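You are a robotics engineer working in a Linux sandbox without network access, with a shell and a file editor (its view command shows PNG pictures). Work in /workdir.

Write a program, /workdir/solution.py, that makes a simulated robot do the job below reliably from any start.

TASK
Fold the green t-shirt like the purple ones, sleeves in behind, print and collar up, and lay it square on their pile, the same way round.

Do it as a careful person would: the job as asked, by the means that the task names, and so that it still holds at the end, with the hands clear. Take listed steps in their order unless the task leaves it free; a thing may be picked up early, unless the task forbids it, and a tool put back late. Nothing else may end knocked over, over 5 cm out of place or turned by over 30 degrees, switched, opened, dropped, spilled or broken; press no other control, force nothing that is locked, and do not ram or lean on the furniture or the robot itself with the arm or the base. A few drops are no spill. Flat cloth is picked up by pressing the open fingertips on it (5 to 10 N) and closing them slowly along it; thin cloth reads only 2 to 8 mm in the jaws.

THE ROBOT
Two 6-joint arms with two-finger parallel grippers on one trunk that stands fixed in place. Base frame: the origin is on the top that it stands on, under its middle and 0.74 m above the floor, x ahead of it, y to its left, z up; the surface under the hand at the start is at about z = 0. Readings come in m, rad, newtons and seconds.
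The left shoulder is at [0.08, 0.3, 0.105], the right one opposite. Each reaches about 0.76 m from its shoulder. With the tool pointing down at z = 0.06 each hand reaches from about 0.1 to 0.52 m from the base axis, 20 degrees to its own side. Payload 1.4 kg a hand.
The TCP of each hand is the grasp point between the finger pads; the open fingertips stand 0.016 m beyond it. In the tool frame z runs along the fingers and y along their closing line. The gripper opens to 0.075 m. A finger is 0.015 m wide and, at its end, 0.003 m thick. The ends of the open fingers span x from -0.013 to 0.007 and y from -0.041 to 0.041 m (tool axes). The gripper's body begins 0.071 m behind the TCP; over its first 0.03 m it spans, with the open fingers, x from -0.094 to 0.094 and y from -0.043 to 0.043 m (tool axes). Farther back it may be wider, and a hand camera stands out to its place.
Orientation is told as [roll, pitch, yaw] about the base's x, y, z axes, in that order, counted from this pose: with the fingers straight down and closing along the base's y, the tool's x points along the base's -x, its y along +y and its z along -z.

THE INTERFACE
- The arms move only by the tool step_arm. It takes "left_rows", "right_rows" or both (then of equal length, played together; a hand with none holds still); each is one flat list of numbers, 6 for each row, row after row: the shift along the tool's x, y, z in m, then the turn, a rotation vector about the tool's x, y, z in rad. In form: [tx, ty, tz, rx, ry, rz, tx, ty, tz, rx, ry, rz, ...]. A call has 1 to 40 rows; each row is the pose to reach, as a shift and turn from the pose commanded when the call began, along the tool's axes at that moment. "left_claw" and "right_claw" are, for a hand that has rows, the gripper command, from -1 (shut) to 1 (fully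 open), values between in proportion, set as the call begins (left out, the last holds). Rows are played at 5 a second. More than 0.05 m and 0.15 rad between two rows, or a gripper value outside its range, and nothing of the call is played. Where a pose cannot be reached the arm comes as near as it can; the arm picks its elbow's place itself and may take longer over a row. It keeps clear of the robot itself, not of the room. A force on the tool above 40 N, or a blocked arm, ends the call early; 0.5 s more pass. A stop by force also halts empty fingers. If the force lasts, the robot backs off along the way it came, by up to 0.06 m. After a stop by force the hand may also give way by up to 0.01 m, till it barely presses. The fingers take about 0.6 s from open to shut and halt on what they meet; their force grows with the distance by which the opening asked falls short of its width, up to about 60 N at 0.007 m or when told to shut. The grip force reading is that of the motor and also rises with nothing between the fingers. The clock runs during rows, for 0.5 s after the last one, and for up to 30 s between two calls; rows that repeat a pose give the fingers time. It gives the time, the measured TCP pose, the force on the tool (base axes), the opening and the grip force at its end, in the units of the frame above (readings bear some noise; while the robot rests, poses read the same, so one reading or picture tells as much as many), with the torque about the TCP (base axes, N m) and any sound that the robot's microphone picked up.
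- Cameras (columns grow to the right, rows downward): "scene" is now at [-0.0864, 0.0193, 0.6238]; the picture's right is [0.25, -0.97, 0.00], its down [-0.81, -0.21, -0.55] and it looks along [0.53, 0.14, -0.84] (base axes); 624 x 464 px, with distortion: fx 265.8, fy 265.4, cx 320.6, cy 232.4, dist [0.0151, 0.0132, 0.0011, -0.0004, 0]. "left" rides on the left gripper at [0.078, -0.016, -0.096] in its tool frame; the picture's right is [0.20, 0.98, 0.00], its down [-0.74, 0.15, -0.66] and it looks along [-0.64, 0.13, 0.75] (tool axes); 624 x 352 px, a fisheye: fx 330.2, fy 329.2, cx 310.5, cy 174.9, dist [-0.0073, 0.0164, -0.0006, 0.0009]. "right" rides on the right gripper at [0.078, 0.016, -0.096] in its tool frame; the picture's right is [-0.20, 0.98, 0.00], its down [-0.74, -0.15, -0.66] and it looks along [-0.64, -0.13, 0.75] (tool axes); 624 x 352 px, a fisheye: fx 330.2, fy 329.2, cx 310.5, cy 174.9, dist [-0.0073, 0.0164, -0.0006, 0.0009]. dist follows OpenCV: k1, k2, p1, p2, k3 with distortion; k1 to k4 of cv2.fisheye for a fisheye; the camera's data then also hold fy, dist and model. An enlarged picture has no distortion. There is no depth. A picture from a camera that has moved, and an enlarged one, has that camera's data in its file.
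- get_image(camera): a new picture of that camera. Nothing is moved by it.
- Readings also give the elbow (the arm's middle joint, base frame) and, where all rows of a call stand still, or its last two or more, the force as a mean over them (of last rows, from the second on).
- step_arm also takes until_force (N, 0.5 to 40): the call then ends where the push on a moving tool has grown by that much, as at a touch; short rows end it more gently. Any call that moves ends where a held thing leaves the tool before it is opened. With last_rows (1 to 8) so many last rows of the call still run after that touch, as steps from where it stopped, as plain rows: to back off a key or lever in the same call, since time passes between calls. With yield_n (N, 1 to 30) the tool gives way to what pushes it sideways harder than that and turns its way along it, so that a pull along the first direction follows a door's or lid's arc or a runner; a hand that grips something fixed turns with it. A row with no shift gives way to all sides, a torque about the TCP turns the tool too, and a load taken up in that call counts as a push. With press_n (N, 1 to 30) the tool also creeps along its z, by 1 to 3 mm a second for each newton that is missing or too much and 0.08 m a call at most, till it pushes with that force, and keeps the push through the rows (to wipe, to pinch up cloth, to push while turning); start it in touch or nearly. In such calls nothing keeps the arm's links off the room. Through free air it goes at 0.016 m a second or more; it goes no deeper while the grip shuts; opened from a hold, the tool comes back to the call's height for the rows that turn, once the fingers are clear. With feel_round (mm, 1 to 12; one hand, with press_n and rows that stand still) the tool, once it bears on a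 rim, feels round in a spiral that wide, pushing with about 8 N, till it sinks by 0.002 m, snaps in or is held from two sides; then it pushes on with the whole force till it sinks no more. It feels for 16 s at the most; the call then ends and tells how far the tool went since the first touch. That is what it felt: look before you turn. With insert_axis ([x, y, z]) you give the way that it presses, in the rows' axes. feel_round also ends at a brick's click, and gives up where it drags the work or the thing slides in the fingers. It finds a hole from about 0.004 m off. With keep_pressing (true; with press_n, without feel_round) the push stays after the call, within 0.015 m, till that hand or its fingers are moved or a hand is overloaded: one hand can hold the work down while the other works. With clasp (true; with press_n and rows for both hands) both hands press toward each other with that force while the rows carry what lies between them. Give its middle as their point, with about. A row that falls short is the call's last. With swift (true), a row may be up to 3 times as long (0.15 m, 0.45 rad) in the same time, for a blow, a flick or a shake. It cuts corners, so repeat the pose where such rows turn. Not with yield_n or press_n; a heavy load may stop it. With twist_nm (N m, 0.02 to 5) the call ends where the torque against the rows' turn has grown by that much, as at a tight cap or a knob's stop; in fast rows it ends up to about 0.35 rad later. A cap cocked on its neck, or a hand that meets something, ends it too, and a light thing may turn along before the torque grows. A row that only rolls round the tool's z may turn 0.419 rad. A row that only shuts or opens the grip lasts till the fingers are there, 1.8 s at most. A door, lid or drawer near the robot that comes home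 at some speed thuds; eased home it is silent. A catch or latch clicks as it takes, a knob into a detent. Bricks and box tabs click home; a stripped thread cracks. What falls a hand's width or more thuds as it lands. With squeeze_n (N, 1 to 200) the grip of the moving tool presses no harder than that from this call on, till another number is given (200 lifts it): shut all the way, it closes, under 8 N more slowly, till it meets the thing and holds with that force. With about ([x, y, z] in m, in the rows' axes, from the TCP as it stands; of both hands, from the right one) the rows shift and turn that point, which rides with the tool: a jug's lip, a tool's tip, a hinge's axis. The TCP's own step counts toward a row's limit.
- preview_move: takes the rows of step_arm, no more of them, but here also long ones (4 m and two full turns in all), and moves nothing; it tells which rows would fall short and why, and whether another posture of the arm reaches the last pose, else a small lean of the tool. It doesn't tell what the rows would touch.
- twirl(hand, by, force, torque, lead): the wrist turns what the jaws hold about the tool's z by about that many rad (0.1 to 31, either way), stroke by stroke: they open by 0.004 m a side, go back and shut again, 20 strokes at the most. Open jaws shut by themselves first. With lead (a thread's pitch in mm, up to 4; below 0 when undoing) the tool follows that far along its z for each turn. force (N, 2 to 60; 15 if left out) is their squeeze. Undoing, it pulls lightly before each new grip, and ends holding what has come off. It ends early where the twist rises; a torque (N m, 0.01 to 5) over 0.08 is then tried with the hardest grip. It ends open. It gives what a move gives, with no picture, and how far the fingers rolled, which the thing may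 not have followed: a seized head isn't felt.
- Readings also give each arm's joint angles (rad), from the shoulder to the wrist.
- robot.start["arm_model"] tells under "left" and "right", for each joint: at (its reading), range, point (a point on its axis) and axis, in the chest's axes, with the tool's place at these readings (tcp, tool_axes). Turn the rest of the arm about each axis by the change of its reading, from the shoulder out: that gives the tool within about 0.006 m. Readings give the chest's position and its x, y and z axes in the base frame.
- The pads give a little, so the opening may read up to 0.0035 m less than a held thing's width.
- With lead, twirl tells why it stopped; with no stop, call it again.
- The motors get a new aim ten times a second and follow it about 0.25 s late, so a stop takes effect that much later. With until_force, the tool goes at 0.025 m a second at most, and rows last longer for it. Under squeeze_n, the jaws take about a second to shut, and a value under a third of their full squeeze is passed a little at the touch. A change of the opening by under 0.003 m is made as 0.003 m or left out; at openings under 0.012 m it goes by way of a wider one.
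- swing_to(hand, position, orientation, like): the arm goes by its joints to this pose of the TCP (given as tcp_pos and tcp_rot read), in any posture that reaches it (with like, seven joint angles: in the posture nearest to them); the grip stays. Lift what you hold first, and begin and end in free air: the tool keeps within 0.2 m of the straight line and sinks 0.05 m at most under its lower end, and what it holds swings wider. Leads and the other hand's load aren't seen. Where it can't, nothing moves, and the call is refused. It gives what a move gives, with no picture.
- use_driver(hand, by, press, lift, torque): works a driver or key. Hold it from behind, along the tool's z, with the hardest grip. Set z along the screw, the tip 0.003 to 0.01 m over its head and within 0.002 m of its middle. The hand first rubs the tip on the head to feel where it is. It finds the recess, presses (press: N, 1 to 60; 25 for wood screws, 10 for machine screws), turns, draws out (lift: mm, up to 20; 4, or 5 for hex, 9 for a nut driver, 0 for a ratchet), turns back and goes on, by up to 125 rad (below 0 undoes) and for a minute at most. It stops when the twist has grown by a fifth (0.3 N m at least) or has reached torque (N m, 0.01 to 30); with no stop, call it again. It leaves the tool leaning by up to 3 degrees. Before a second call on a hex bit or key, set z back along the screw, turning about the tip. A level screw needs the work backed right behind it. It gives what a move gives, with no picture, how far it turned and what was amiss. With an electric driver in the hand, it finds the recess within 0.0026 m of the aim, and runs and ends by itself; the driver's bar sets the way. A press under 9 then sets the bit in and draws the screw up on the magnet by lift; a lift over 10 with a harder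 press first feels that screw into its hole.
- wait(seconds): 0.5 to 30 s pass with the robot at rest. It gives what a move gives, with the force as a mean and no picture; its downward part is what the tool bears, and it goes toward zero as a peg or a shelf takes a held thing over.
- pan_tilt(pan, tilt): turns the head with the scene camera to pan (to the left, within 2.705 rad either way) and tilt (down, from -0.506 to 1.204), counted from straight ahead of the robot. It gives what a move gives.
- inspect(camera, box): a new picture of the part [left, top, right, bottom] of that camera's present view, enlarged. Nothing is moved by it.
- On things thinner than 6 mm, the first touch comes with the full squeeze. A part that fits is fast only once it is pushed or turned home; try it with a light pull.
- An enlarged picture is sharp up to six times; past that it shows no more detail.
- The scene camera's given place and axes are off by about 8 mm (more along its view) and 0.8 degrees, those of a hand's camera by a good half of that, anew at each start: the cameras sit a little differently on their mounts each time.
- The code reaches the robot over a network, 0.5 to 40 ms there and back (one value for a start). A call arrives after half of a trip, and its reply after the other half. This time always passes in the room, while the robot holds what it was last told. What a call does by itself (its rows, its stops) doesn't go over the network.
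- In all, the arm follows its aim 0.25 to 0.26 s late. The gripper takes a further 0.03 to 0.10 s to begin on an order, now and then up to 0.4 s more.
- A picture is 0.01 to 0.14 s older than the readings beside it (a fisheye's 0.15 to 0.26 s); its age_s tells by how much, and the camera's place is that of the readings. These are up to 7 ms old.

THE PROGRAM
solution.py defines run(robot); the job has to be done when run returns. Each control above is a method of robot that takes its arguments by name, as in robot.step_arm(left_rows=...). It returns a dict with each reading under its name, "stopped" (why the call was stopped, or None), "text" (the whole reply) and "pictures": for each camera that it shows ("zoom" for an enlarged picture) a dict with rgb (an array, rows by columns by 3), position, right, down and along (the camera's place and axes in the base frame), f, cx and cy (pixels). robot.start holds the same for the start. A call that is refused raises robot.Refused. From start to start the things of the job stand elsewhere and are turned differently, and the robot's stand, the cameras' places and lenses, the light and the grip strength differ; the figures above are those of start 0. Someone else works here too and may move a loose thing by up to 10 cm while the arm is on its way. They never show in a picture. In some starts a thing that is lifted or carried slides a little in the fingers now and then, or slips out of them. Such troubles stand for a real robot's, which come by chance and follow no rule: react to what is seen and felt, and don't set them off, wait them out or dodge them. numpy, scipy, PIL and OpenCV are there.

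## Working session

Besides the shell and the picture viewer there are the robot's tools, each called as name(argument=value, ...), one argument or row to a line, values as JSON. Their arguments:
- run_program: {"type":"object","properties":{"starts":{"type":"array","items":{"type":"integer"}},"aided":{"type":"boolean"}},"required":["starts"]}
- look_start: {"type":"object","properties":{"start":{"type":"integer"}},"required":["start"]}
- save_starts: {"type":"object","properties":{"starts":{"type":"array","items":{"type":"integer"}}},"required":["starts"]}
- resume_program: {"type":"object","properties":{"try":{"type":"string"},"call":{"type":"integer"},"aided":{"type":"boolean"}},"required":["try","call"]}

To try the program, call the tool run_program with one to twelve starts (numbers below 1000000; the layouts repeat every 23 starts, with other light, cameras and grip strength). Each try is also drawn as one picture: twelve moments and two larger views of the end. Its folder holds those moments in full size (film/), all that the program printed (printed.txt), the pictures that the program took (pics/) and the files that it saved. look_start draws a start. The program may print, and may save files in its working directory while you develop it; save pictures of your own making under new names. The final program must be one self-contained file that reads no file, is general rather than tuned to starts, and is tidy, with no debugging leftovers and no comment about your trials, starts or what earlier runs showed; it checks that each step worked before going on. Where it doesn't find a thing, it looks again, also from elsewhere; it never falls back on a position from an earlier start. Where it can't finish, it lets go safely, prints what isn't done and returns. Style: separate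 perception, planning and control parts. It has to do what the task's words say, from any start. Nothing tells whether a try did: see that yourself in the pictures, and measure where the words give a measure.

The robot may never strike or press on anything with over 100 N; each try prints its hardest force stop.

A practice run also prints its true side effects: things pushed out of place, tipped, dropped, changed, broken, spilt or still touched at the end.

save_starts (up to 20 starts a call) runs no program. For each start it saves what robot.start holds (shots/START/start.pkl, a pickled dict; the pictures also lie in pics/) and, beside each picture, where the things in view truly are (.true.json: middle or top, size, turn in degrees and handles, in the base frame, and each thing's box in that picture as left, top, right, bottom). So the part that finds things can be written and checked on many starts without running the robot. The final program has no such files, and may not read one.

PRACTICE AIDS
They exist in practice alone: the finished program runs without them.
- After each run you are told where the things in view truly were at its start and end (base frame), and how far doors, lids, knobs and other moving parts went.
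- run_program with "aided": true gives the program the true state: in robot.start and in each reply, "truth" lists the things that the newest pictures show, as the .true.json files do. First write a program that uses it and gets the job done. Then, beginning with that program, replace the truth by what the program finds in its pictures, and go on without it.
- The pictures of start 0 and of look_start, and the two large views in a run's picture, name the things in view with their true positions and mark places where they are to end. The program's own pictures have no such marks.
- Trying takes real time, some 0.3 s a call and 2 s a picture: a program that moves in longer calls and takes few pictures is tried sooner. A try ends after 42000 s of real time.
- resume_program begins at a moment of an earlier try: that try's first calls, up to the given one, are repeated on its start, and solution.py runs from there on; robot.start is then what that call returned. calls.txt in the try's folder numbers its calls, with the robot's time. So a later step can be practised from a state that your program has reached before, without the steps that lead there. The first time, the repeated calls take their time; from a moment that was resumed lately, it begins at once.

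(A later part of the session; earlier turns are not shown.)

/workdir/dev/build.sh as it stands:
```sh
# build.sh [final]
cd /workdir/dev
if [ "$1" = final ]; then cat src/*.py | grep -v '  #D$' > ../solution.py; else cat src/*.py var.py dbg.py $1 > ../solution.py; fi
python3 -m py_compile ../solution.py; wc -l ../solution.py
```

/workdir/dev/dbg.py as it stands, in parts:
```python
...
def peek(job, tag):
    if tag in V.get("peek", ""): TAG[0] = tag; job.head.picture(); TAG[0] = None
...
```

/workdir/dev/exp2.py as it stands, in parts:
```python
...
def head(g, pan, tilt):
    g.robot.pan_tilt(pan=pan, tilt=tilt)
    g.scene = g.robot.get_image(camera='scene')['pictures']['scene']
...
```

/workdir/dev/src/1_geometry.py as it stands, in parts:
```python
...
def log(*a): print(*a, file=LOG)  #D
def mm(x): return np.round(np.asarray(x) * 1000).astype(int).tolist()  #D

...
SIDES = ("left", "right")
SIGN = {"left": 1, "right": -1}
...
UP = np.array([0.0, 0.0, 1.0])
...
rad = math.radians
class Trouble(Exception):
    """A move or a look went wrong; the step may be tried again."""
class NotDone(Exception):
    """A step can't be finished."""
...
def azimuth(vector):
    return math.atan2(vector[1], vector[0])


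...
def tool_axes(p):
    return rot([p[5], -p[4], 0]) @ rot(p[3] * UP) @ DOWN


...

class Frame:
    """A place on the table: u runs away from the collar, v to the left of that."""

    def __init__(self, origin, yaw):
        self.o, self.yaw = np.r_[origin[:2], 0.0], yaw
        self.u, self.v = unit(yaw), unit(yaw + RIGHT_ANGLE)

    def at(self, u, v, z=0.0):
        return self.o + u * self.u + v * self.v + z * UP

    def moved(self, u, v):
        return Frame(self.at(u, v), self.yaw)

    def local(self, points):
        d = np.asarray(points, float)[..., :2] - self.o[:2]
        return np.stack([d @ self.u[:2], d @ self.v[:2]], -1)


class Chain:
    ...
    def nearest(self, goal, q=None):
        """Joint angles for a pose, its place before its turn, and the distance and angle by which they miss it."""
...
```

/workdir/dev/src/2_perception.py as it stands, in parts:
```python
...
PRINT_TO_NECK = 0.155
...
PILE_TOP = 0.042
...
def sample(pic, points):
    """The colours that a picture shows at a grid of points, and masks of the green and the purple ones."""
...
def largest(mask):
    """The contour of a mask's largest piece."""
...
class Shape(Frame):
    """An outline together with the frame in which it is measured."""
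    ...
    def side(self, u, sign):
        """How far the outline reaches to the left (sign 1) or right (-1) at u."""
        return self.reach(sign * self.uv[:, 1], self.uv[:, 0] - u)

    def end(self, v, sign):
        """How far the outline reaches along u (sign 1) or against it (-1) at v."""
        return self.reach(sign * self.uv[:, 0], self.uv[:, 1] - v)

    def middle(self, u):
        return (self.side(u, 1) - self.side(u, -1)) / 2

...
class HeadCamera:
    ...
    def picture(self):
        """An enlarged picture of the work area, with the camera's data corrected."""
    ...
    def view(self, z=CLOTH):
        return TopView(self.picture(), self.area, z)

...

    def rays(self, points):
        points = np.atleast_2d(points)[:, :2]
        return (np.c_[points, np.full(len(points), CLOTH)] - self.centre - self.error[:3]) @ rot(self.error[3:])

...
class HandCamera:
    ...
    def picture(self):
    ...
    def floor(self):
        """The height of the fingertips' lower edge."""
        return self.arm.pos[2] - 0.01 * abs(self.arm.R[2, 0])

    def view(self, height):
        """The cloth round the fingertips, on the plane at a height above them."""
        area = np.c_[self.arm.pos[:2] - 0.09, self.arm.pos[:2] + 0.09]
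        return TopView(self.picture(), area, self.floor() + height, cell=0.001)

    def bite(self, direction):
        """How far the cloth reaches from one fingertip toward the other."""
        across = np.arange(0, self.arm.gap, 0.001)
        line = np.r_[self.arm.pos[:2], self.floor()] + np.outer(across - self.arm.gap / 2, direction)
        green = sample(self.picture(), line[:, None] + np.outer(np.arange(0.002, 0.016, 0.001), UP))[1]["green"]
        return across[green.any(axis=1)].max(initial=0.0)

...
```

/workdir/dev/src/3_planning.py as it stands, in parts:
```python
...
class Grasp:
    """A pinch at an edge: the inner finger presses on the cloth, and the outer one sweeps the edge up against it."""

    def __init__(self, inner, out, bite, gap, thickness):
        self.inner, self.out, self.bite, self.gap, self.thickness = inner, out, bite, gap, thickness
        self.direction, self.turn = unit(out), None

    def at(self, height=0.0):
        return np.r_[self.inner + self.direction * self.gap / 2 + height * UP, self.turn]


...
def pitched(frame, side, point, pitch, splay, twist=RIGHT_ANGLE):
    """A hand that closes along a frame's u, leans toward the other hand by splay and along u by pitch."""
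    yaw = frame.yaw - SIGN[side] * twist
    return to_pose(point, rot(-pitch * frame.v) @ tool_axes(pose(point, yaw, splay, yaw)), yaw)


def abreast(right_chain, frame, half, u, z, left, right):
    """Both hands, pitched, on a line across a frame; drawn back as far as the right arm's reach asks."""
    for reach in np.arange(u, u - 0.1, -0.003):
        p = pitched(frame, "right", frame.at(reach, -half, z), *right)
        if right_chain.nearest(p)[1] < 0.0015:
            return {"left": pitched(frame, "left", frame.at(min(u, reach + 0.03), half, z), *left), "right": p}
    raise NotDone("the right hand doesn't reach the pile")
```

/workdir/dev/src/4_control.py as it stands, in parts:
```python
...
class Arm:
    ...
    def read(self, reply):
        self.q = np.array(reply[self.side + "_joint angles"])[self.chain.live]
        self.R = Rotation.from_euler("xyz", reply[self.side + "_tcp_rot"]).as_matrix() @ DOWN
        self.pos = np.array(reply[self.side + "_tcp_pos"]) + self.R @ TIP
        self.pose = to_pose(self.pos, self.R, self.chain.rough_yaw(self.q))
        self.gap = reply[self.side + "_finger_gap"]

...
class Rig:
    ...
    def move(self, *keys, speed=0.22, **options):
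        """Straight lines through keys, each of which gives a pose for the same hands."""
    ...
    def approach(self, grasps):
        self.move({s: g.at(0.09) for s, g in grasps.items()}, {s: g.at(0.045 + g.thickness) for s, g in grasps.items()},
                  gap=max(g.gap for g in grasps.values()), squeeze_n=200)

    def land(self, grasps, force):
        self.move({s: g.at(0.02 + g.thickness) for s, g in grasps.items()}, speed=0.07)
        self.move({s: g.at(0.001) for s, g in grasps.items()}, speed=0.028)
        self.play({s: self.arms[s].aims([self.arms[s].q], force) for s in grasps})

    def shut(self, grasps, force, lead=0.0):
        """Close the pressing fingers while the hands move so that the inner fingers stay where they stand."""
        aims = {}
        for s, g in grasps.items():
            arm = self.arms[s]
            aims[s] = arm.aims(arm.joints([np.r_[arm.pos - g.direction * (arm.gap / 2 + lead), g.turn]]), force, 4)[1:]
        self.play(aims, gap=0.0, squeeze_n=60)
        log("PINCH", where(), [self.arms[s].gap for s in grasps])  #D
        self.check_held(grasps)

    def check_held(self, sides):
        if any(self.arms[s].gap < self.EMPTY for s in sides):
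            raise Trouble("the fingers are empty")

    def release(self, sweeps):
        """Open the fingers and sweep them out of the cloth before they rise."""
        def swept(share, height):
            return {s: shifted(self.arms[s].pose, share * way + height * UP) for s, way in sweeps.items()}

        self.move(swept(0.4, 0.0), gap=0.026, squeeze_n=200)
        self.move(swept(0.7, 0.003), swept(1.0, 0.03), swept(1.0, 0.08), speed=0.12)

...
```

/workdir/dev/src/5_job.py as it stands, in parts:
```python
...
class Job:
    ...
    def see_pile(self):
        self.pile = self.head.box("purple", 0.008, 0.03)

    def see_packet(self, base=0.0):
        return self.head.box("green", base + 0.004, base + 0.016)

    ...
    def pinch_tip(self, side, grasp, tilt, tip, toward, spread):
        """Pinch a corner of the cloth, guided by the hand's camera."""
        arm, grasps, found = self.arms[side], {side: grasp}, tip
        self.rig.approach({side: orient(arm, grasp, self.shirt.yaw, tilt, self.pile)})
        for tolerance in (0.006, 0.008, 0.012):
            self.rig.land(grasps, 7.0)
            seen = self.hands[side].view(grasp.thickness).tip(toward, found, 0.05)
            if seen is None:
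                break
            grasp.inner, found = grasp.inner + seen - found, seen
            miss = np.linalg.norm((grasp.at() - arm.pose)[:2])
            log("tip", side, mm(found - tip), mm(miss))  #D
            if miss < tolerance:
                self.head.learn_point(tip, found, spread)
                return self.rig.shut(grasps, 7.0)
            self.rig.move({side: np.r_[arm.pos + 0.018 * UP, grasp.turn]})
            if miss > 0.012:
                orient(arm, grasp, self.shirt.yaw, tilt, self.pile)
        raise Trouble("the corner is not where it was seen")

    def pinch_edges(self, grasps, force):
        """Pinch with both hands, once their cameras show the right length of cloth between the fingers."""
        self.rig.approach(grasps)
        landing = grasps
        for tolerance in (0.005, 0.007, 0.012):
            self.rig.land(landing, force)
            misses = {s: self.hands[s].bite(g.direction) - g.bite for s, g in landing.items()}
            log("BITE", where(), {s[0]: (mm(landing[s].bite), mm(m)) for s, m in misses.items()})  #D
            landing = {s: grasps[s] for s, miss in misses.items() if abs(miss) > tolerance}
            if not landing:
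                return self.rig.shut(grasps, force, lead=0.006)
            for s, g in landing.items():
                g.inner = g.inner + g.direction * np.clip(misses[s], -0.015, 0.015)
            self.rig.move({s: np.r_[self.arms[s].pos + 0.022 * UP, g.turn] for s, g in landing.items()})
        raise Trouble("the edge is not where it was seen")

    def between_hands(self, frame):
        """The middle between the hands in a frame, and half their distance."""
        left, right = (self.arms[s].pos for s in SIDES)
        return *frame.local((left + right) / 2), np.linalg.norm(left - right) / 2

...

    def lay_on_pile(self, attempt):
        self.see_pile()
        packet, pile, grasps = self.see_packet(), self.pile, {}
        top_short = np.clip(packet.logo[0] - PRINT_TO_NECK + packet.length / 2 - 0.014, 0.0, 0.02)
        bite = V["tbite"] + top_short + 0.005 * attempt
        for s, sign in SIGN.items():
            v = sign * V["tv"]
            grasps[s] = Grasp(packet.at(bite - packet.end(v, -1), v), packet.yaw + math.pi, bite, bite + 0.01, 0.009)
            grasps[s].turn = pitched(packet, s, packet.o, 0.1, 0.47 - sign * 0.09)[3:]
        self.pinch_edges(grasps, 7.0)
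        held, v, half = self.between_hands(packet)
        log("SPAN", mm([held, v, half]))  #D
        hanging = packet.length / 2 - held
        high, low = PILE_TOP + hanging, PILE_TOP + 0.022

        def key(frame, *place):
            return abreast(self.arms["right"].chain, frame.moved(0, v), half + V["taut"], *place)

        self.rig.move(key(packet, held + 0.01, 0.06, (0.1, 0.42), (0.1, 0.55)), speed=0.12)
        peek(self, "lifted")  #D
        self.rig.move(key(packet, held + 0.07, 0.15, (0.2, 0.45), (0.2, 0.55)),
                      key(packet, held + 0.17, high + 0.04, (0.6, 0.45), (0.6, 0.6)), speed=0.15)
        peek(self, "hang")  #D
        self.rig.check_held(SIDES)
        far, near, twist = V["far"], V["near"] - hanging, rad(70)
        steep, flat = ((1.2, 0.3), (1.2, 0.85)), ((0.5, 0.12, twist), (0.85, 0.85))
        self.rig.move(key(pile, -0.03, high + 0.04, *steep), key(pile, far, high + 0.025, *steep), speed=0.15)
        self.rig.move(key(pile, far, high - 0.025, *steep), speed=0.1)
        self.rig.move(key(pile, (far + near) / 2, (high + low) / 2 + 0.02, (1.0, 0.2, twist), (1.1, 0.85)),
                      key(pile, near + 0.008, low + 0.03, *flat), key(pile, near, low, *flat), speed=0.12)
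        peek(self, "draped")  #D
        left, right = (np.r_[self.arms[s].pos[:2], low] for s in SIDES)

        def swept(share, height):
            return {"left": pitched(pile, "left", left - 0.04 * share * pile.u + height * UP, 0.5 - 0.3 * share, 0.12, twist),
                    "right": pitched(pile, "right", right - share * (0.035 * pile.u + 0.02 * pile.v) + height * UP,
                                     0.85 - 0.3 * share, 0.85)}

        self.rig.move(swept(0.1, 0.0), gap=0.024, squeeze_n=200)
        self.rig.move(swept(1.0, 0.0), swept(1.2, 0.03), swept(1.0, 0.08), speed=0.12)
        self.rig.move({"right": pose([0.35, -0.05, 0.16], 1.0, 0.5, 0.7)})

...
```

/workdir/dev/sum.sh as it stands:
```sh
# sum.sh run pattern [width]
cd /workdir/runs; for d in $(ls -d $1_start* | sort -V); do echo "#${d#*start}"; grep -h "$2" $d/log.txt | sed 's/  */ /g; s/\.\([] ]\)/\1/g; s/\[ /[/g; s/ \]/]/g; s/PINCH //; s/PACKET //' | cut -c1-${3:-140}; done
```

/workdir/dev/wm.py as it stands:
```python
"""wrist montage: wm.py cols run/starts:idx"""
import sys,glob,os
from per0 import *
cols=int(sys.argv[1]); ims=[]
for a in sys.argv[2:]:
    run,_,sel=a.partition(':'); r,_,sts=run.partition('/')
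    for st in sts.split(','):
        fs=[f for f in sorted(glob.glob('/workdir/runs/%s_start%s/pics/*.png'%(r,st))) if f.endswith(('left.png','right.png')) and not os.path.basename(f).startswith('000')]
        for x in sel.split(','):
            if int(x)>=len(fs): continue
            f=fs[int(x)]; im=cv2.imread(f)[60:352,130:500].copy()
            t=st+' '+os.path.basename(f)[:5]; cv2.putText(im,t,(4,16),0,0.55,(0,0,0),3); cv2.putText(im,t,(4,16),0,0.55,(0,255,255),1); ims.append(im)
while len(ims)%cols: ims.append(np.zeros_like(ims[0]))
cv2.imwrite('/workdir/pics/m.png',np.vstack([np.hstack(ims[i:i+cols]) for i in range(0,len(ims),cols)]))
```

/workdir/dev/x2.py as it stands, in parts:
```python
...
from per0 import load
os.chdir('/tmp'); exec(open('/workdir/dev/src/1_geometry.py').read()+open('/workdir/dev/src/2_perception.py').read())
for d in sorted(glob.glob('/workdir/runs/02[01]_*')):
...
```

```bash
cd /workdir/dev; bash sum.sh 022 "^BITE\|^PINCH\|^BOX g\|^FAIL\|^RESULT\|^STRIP\|^SPAN\|^LAID\|^HEM" 170; python3 tv.py 4 0.008 0.05,0.63,-0.2,0.2 0.75 022:fold_in_half#0,fold_in_half; cp ../pics/m.png /tmp/a.png; python3 tv.py 2 0.012 0.17,0.49,-0.15,0.15 1 022:turn_round; cp ../pics/m.png /tmp/b.png; python3 tv.py 2 0.05 0.29,0.65,0.19,0.53 0.889 022:check_result; python3 -c "
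import cv2,numpy as np
a,b,c=[cv2.imread(f) for f in('/tmp/a.png','/tmp/b.png','/workdir/pics/m.png')]
r=np.hstack([b,cv2.resize(c,(600,b.shape[0]))]); cv2.imwrite('/workdir/pics/m.png',np.vstack([a,cv2.resize(r,(a.shape[1],r.shape[0]))]))"
```

```text
#26
fold_sleeve [0.0022]
fold_sleeve [0.0022]
HEM right [432, 162] [(97, 97), (98, 98), (96, 96), (94, 95), (93, 103), (139, 147), (121, 131)]
fold_side [0.0025]
HEM left [422, 157] [(97, 97), (97, 97), (95, 97), (95, 95), (95, 95), (144, 91), (126, 88)]
fold_side [0.0018]
STRIP [(96, 96), (98, 98), (97, 98), (99, 98), (100, 100), (99, 98), (99, 95)]
BITE fold_in_half {'l': (30, 7), 'r': (30, -2)}
BITE fold_in_half {'l': (30, -7)}
fold_in_half [0.0029, 0.0022]
SPAN [21, 4, 79]
LAID [-30, 0, 82]
BOX green [440, -15] yaw 174.4 [221, 208] out 15 logo [30, -1]
BOX green [440, -15] yaw 174.4 [221, 208] out 15 logo [31, -1]
BOX green [334, -3] yaw -95.0 [227, 204] out 7 logo [39, 11]
BOX green [325, -2] yaw -5.5 [232, 201] out 6 logo [50, 2]
BOX green [325, -2] yaw -5.5 [232, 201] out 6 logo [50, 2]
BITE lay_on_pile {'l': (40, 5), 'r': (40, 1)}
lay_on_pile [0.005, 0.0025]
SPAN [-82, -2, 82]
BOX green [435, 373] yaw -1.7 [230, 216] out 15 logo [33, 14]
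RESULT [7, 11] 7.6 [230, 216] off 29 out 15
FAIL 0 NotDone("its corners lie up to 2.9 cm off the pile's, and cloth sticks out by 1.5 cm")
#29
fold_sleeve [0.0029]
fold_sleeve [0.0026]
HEM right [459, 144] [(96, 96), (100, 98), (100, 99), (100, 101), (143, 102), (186, 121), (109, 149)]
FAIL 0 Trouble('the corner is not where it was seen')
HEM right [459, 145] [(95, 96), (100, 98), (100, 99), (100, 102), (143, 102), (186, 122), (109, 149)]
fold_side [0.0029]
HEM left [412, 185] [(96, 96), (99, 98), (99, 99), (100, 101), (134, 100), (180, 99), (122, 94)]
fold_side [0.0026]
STRIP [(95, 95), (99, 98), (100, 99), (101, 101), (102, 102), (100, 99), (99, 93)]
BITE fold_in_half {'l': (30, 2), 'r': (30, -3)}
fold_in_half [0.0034, 0.0031]
SPAN [25, 0, 69]
LAID [-34, 0, 75]
BOX green [456, -42] yaw 170.6 [221, 202] out 9 logo [25, -9]
BOX green [456, -42] yaw 170.6 [221, 202] out 9 logo [25, -9]
BOX green [333, -6] yaw -94.1 [225, 202] out 8 logo [39, -5]
BOX green [324, -9] yaw -2.5 [229, 199] out 5 logo [53, -13]
BOX green [324, -9] yaw -2.5 [229, 198] out 5 logo [53, -13]
BITE lay_on_pile {'l': (40, 0), 'r': (40, 1)}
lay_on_pile [0.0043, 0.0034]
SPAN [-71, 0, 80]
BOX green [509, 363] yaw -10.1 [220, 227] out 18 logo [63, 5]
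RESULT [15, 12] -3.7 [220, 227] off 29 out 18
FAIL 0 NotDone("its corners lie up to 2.9 cm off the pile's, and cloth sticks out by 1.8 cm")
```

View /workdir/pics/m.png

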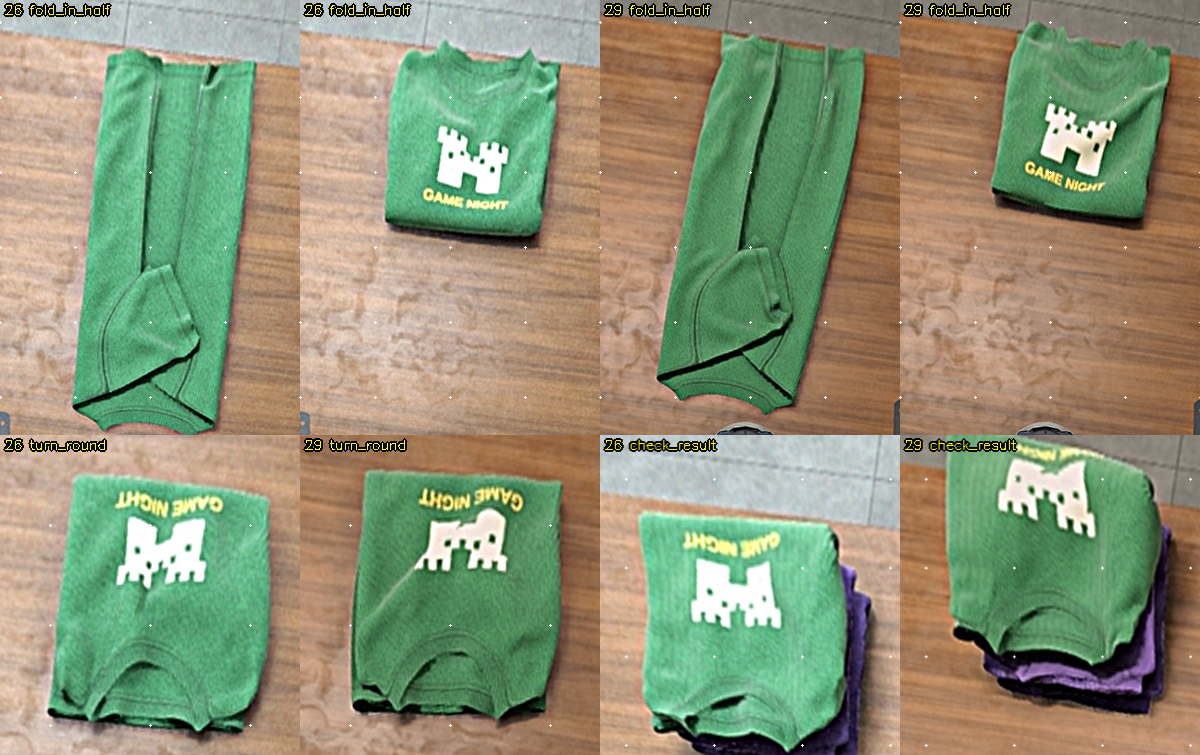

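```bash
cd /workdir/dev; for s in 26 29; do grep "  lay_on\|LOOK lifted\|LOOK hang" ../runs/022_start$s/log.txt | sed 's/lay_on_pile//g; s/F \[[^]]*\]//g; s/, / /g' | cut -c1-130; done; python3 tv.py 4 0.003 0.15,0.75,-0.2,0.2 0.9 022:lifted,hang; grep -h "LOOK check" ../runs/022_*/log.txt | cut -c100-
```

```text
   approach t=165.5  | l [224 93 49]  gap 0.0497 | r [210 -78 46]  gap 0.0500
   land t=166.4  | l [227 88 26]  gap 0.0497 | r [215 -74 25]  gap 0.0500
   land t=168.0  | l [230 85 6]  gap 0.0497 | r [214 -74 10]  gap 0.0500
   land t=169.3  | l [230 87 6]  gap 0.0497 | r [213 -75 10]  gap 0.0497
   shut t=171.3  | l [254 85 7]  gap 0.0050 | r [233 -77 9]  gap 0.0025
    t=172.6  | l [265 85 62]  gap 0.0047 | r [245 -78 60]  gap 0.0025
LOOK lifted own [[242 -15 69] [250 53 67] [316 -43 9] [376 -48 16]] neck [0.24 0.012 0.07] top 0.093 open 0.25 centre [0.334 -0.00
    t=175.2  | l [418 68 273]  gap 0.0043 | r [402 -97 273]  gap 0.0025
LOOK hang own [[386 -31 277] [397 32 278] [409 -55 179] [412 -59 124]] neck [0.38 -0.005 0.275] top 0.302 open 0.1 centre [0.427 -
    t=179.6  | l [539 425 250]  gap 0.0043 | r [516 256 264]  gap 0.0025
    t=180.8  | l [538 428 203]  gap 0.0043 | r [517 260 194]  gap 0.0025
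    t=183.8  | l [353 454 61]  gap 0.0043 | r [330 290 67]  gap 0.0025
    t=185.0  | l [348 454 62]  gap 0.0245 | r [330 290 65]  gap 0.0245
    t=187.2  | l [315 462 144]  gap 0.0245 | r [290 279 133]  gap 0.0245
    t=189.3  | r [354 -47 161]  gap 0.0245
   approach t=170.7  | l [219 82 49]  gap 0.0502 | r [218 -85 45]  gap 0.0499
   land t=171.7  | l [223 76 26]  gap 0.0502 | r [224 -82 25]  gap 0.0499
   land t=173.3  | l [225 75 4]  gap 0.0502 | r [223 -81 13]  gap 0.0502
   land t=174.7  | l [225 77 4]  gap 0.0499 | r [222 -83 13]  gap 0.0499
   shut t=176.5  | l [249 75 5]  gap 0.0043 | r [256 -85 13]  gap 0.0034
    t=177.8  | l [269 75 62]  gap 0.0041 | r [263 -88 61]  gap 0.0034
LOOK lifted own [[235 -25 39] [261 35 74] [317 -57 29] [371 -18 14]] neck [0.242 -0.01 0.069] top 0.096 open 0.24 centre [0.336 -0
    t=180.4  | l [424 69 261]  gap 0.0041 | r [418 -94 263]  gap 0.0034
LOOK hang own [[415 124 92] [404 31 271] [440 -56 154] [414 -32 113]] neck [0.384 -0.013 0.258] top 0.29 open 0.13 centre [0.434 0
    t=184.6  | l [598 420 237]  gap 0.0038 | r [588 254 240]  gap 0.0034
    t=186.0  | l [602 423 193]  gap 0.0038 | r [586 258 206]  gap 0.0034
    t=188.9  | l [424 438 61]  gap 0.0038 | r [413 281 67]  gap 0.0034
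    t=190.1  | l [421 441 65]  gap 0.0238 | r [416 280 71]  gap 0.0242
    t=192.3  | l [385 448 144]  gap 0.0238 | r [375 268 137]  gap 0.0242
    t=194.4  | r [356 -48 163]  gap 0.0242
 0.377, 0.051] top 0.086 open 0.28 centre [0.444, 0.37, 0.055] size None purple [([431, 360], -7.0), ([425, 355], -10.0)]
 0.364, 0.043] top 0.087 open 0.27 centre [0.522, 0.367, 0.059] size None purple [([486, 348], -4.0), ([481, 342], -7.0)]
```

View /workdir/pics/m.png

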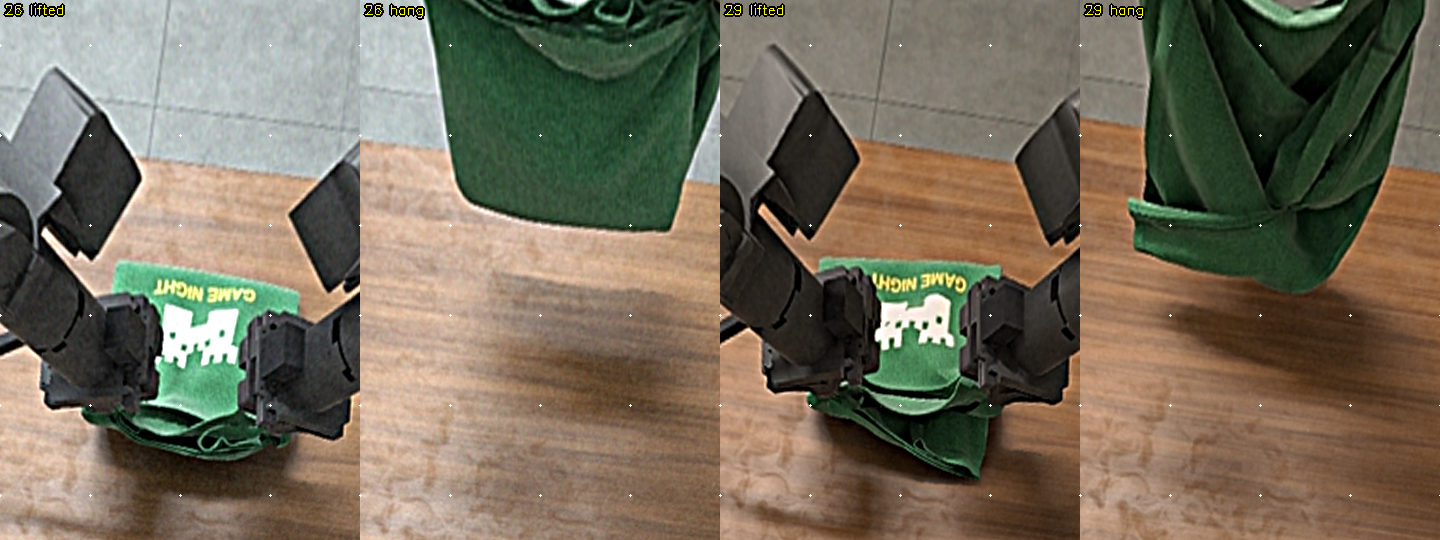

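View /workdir/runs/022_start26/film.png

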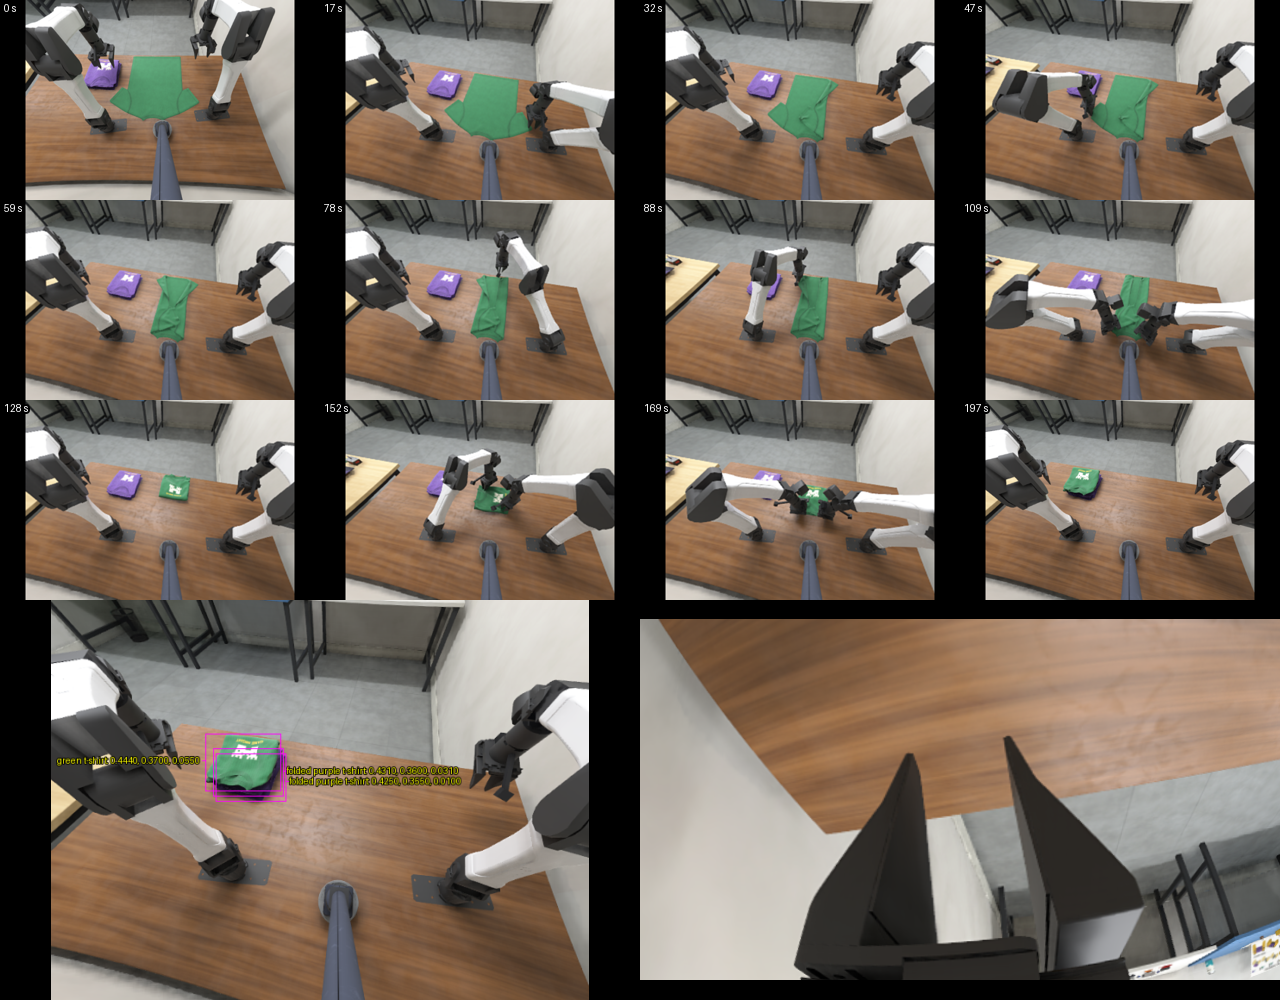

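```bash
cd /workdir/dev
python3 - <<'EOF'
s=open('src/2_perception.py').read()
s=s.replace('''    def rays(self, points):''','''    def slant(self, frame, top):
        """How far cloth that hangs across a frame's origin strays to the left, as a share of its drop."""
        vs, zs = np.arange(-0.17, 0.17, 0.002), np.arange(0.0, top, 0.002)
        green = sample(self.picture(), frame.o + np.outer(vs, frame.v) + np.outer(zs, UP)[:, None])[1]["green"]
        columns, rows = largest(green)[:, 0].T
        sheet = Shape(np.c_[top - zs[rows], vs[columns]], Frame(np.zeros(2), 0.0))
        drops = sheet.end(0, 1) - np.array([0.03, 0.045, 0.06])
        log("HANG", mm([sheet.end(v, 1) for v in (0.07, 0, -0.07)]), [(mm(sheet.side(d, 1)), mm(sheet.side(d, -1))) for d in drops[[0, 2]]])  #D
        return np.mean([sheet.middle(drop) / drop for drop in drops])

    def rays(self, points):''')
open('src/2_perception.py','w').write(s)
s=open('src/5_job.py').read()
a=s.index('    def lay_on_pile'); b=s.index('        peek(self, "draped")')
s=s[:a]+'''    def lay_on_pile(self, attempt):
        self.see_pile()
        packet, grasps = self.see_packet(), {}
        top_short = np.clip(packet.logo[0] - PRINT_TO_NECK + packet.length / 2 - 0.014, 0.0, 0.02)
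        bite, pitch = V["tbite"] + top_short, V["dip"] + 0.1 * attempt
        for s, sign in SIGN.items():
            v = sign * V["tv"]
            grasps[s] = Grasp(packet.at(bite - packet.end(v, -1), v), packet.yaw + math.pi, bite, bite + 0.012, 0.012)
            grasps[s].turn = pitched(packet, s, packet.o, pitch, 0.47 - sign * 0.09)[3:]
        self.pinch_edges(grasps, 7.0)
        load = Load(self.arms["right"].chain, packet, *self.between_hands(packet))
        log("SPAN", mm(self.between_hands(packet)))  #D
        upright, leaning = ((pitch, 0.42), (pitch, 0.55)), ((0.6, 0.45), (0.6, 0.6))
        self.rig.move(load.hands(packet, load.u + 0.01, 0.06, *upright), speed=0.12)
        peek(self, "lifted")  #D
        green = packet.local(self.head.view().green)
        lifted = [green[np.abs(green[:, 1] - v) < 0.012, 0].min(initial=0.0) + packet.length / 2 for v in (0.085, -0.085)]
        log("LIFTED", mm(lifted))  #D
        if min(lifted) < 0.025:
            self.rig.move(load.hands(packet, load.u - 0.01, 0.022, *upright), speed=0.1)
            self.rig.release({s: -0.035 * packet.u for s in SIDES})
            raise Trouble("the hem stayed on the table")
        top = PILE_TOP + load.length + 0.04
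        self.rig.move(load.hands(packet, load.u + 0.07, 0.15, *upright),
                      load.hands(packet, load.u + 0.17, top, *leaning), speed=0.15)
        self.robot.wait(seconds=1.0)
        peek(self, "hang")  #D
        self.rig.check_held(SIDES)
        load.slant = np.clip(self.head.slant(packet.moved(load.u + 0.185, 0), top), -0.15, 0.15)
        self.rig.move(load.hands(packet, load.u + 0.17, top, *leaning), speed=0.05)  #D
        log("SLANT", mm(load.slant), mm(self.head.slant(packet.moved(load.u + 0.185, 0), top)))  #D
        self.drape(load)

    def drape(self, load):
        """Set the hanging fold down at the pile's far edge, and draw the held end to the near edge."""
        pile, high, low = self.pile, PILE_TOP + load.length, PILE_TOP + 0.022
        far, near, twist = V["far"], V["near"] - load.length, rad(70)
        steep, flat = ((1.2, 0.3), (1.2, 0.85)), ((0.5, 0.12, twist), (0.85, 0.85))
        key = partial(load.hands, pile)
        self.rig.move(key(-0.03, high + 0.04, *steep), key(far, high + 0.025, *steep), speed=0.15)
        self.rig.move(key(far, high - 0.025, *steep), speed=0.1)
        self.rig.move(key((far + near) / 2, (high + low) / 2 + 0.02, (1.0, 0.2, twist), (1.1, 0.85)),
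                      key(near + 0.008, low + 0.03, *flat), key(near, low, *flat), speed=0.12)
'''+s[b:]
open('src/5_job.py','w').write(s)
s=open('src/3_planning.py').read()
a=s.index('def abreast')
s=s[:a]+'''class Load:
    """The folded shirt as both hands hold it by its open end."""

    def __init__(self, right_chain, packet, u, v, half):
        self.right_chain, self.u, self.v, self.half = right_chain, u, v, half + V["taut"]
        self.length = packet.length / 2 - u
        self.slant = 0.0  # how much more cloth hangs from the right hand, as a share of the hands' distance

    def hands(self, frame, u, z, left, right):
        """The hands' poses that hold it square across a frame, drawn back as far as the right arm's reach asks."""
        rise = np.clip((z - PILE_TOP - 0.02) / (self.length - 0.05), 0.0, 1.0)
        stagger = self.slant * self.half * (rise * UP - math.sqrt(1 - rise ** 2) * frame.u)
        for reach in np.arange(u, u - 0.1, -0.003):
            p = pitched(frame, "right", frame.at(reach, self.v - self.half, z) + stagger, *right)
            if self.right_chain.nearest(p)[1] < 0.0015:
                point = frame.at(min(u, reach + 0.03), self.v + self.half, z) - stagger
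                return {"left": pitched(frame, "left", point, *left), "right": p}
        raise NotDone("the right hand doesn't reach the pile")


'''
s=s.replace('''        return np.r_[self.inner + self.direction * self.gap / 2 + height * UP, self.turn]
''','''        return np.r_[self.inner + self.direction * self.span / 2 + height * UP, self.turn]

    def gap(self):
        return self.span / np.linalg.norm(tool_axes(self.at())[:2, 1])
''').replace("def __init__(self, inner, out, bite, gap, thickness):","def __init__(self, inner, out, bite, span, thickness):").replace("self.bite, self.gap, self.thickness = inner, out, bite, gap,","self.bite, self.span, self.thickness = inner, out, bite, span,")
open('src/3_planning.py','w').write(s)
s=open('src/4_control.py').read()
s=s.replace("max(g.gap for","max(g.gap() for").replace("g.direction * (arm.gap / 2 + lead)","g.direction * (g.span / 2 + lead)")
s=s.replace("{s: g.at(0.001) for s, g in grasps.items()}, speed=0.028","{s: g.at(g.thickness / 2) for s, g in grasps.items()}, speed=0.028")
open('src/4_control.py','w').write(s)
s=open('src/2_perception.py').read()
s=s.replace('''        across = np.arange(0, self.arm.gap, 0.001)
        line = np.r_[self.arm.pos[:2], self.floor()] + np.outer(across - self.arm.gap / 2, direction)
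''','''        across = np.arange(0, self.arm.gap * np.linalg.norm(self.arm.R[:2, 1]), 0.001)
        line = np.r_[self.arm.pos[:2], self.floor()] + np.outer(across - across.mean(), direction)
''').replace("return self.arm.pos[2] - 0.01 * abs(self.arm.R[2, 0])","return self.arm.pos[2] - np.abs(self.arm.R[2, :2]) @ [0.01, self.arm.gap / 2]")
open('src/2_perception.py','w').write(s)
EOF
cat > var.py <<'EOF'
V = dict(roll=0.012, slant=0.0, over=0.006, abite=0.03, ataut=0.005, az=0.105, short=0.027, past=0.01, bsweep=0.025,
         tbite=0.04, tv=0.074, taut=0.003, far=0.105, near=0.11, peek="lifted hang", dip=0.25)
def variant(k): return dict(slant=(0.0, 0.015)[k // 2 % 2], dip=(0.25, 0.45)[k % 2])
EOF
bash build.sh; grep -B8 "FAIL 0 Trouble" ../runs/022_start29/log.txt | cut -c1-120; python3 wm.py 4 022/29:4,5,6,7 022/26:-5,-4,-3,-1
```

```text
1048 ../solution.py
orient right [503, -180, 0] yaw -11 skew 0.00 tilt 0.24
  fold_side land t=56.9  | r [501, -182, 14] F [13.5, 2.2, 0.9] gap 0.0358
  fold_side land t=58.0  | r [501, -181, 6] F [11.0, 2.6, 4.6] gap 0.0358
  fold_side land t=59.3  | r [499, -183, 3] F [0.5, 0.7, 9.4] gap 0.0358
WRIST fold_side right True
tip right [8, 3, 0] 13
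  fold_side pinch_tip t=60.2  | r [496, -185, 11] F [0.5, 0.8, -6.2] gap 0.0358
orient right [512, -183, 0] yaw -11 skew 0.00 tilt 0.24
FAIL 0 Trouble('the corner is not where it was seen')
```

View /workdir/pics/m.png

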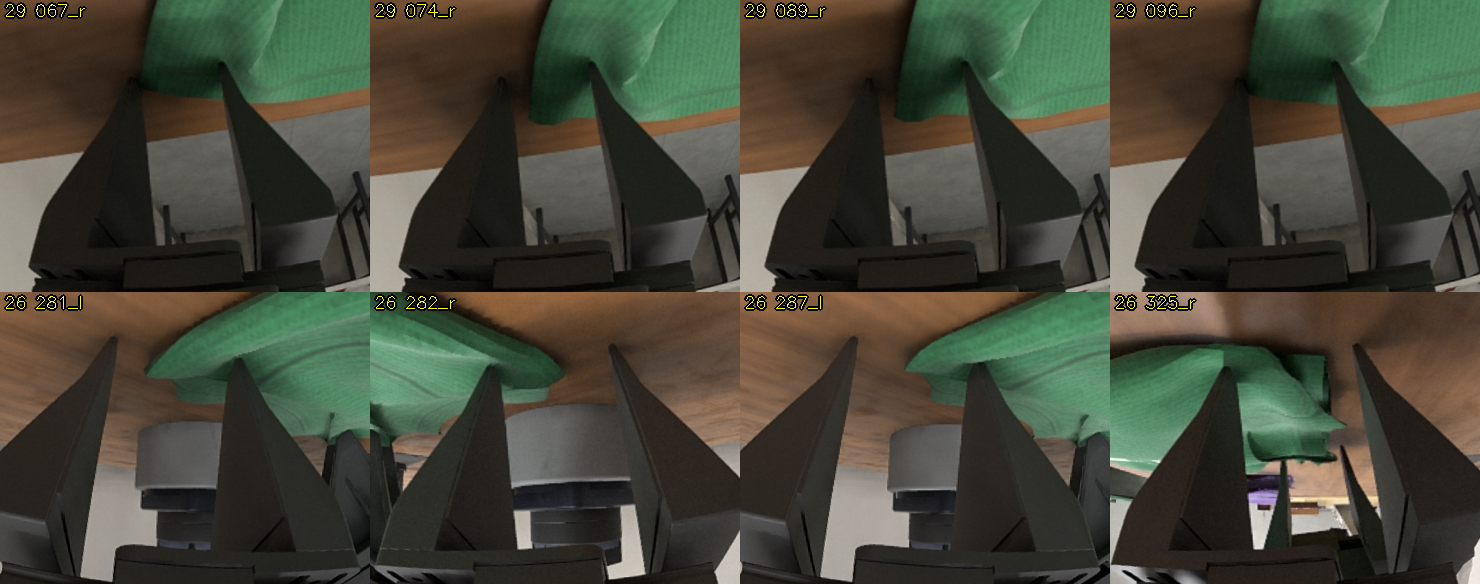

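```bash
cd /workdir/dev
python3 - <<'EOF'
s=open('src/5_job.py').read()
s=s.replace("for tolerance in (0.006, 0.008, 0.012):","for tolerance in (0.005, 0.007, 0.012):")
s=s.replace('''            miss = np.linalg.norm((grasp.at() - arm.pose)[:2])
''','''            along, across = grasp.offset(arm.pos)
            miss = math.hypot(along, across / 2)
''')
s=s.replace("g.inner = g.inner + g.direction * np.clip(misses[s], -0.015, 0.015)","g.inner = g.inner + g.direction * np.clip(misses[s] + g.offset(self.arms[s].pos)[0], -0.015, 0.015)")
open('src/5_job.py','w').write(s)
s=open('src/3_planning.py').read()
s=s.replace('''    def gap(self):''','''    def offset(self, point):
        """How far a point lies from the grasp's middle, along the closing line and across it."""
        return Frame(self.at(), azimuth(self.direction)).local(point)

    def gap(self):''')
open('src/3_planning.py','w').write(s)
s=open('src/1_geometry.py').read()
s=s.replace('''class Frame:''','''def tip_drop(R, gap):
    """How far the lowest corner of the fingertips lies below their middle."""
    return np.abs(R[2, :2]) @ [0.01, gap / 2]


class Frame:''')
open('src/1_geometry.py','w').write(s)
s=open('src/2_perception.py').read()
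s=s.replace("np.abs(self.arm.R[2, :2]) @ [0.01, self.arm.gap / 2]","tip_drop(self.arm.R, self.arm.gap)").replace('''        """The height of the fingertips' lower edge."""\n''','')
open('src/2_perception.py','w').write(s)
s=open('src/4_control.py').read()
s=s.replace("g.at(g.thickness / 2)","g.at(0.6 * tip_drop(tool_axes(g.at()), g.gap()))")
open('src/4_control.py','w').write(s)
EOF
bash build.sh
```

```text
1057 ../solution.py
```

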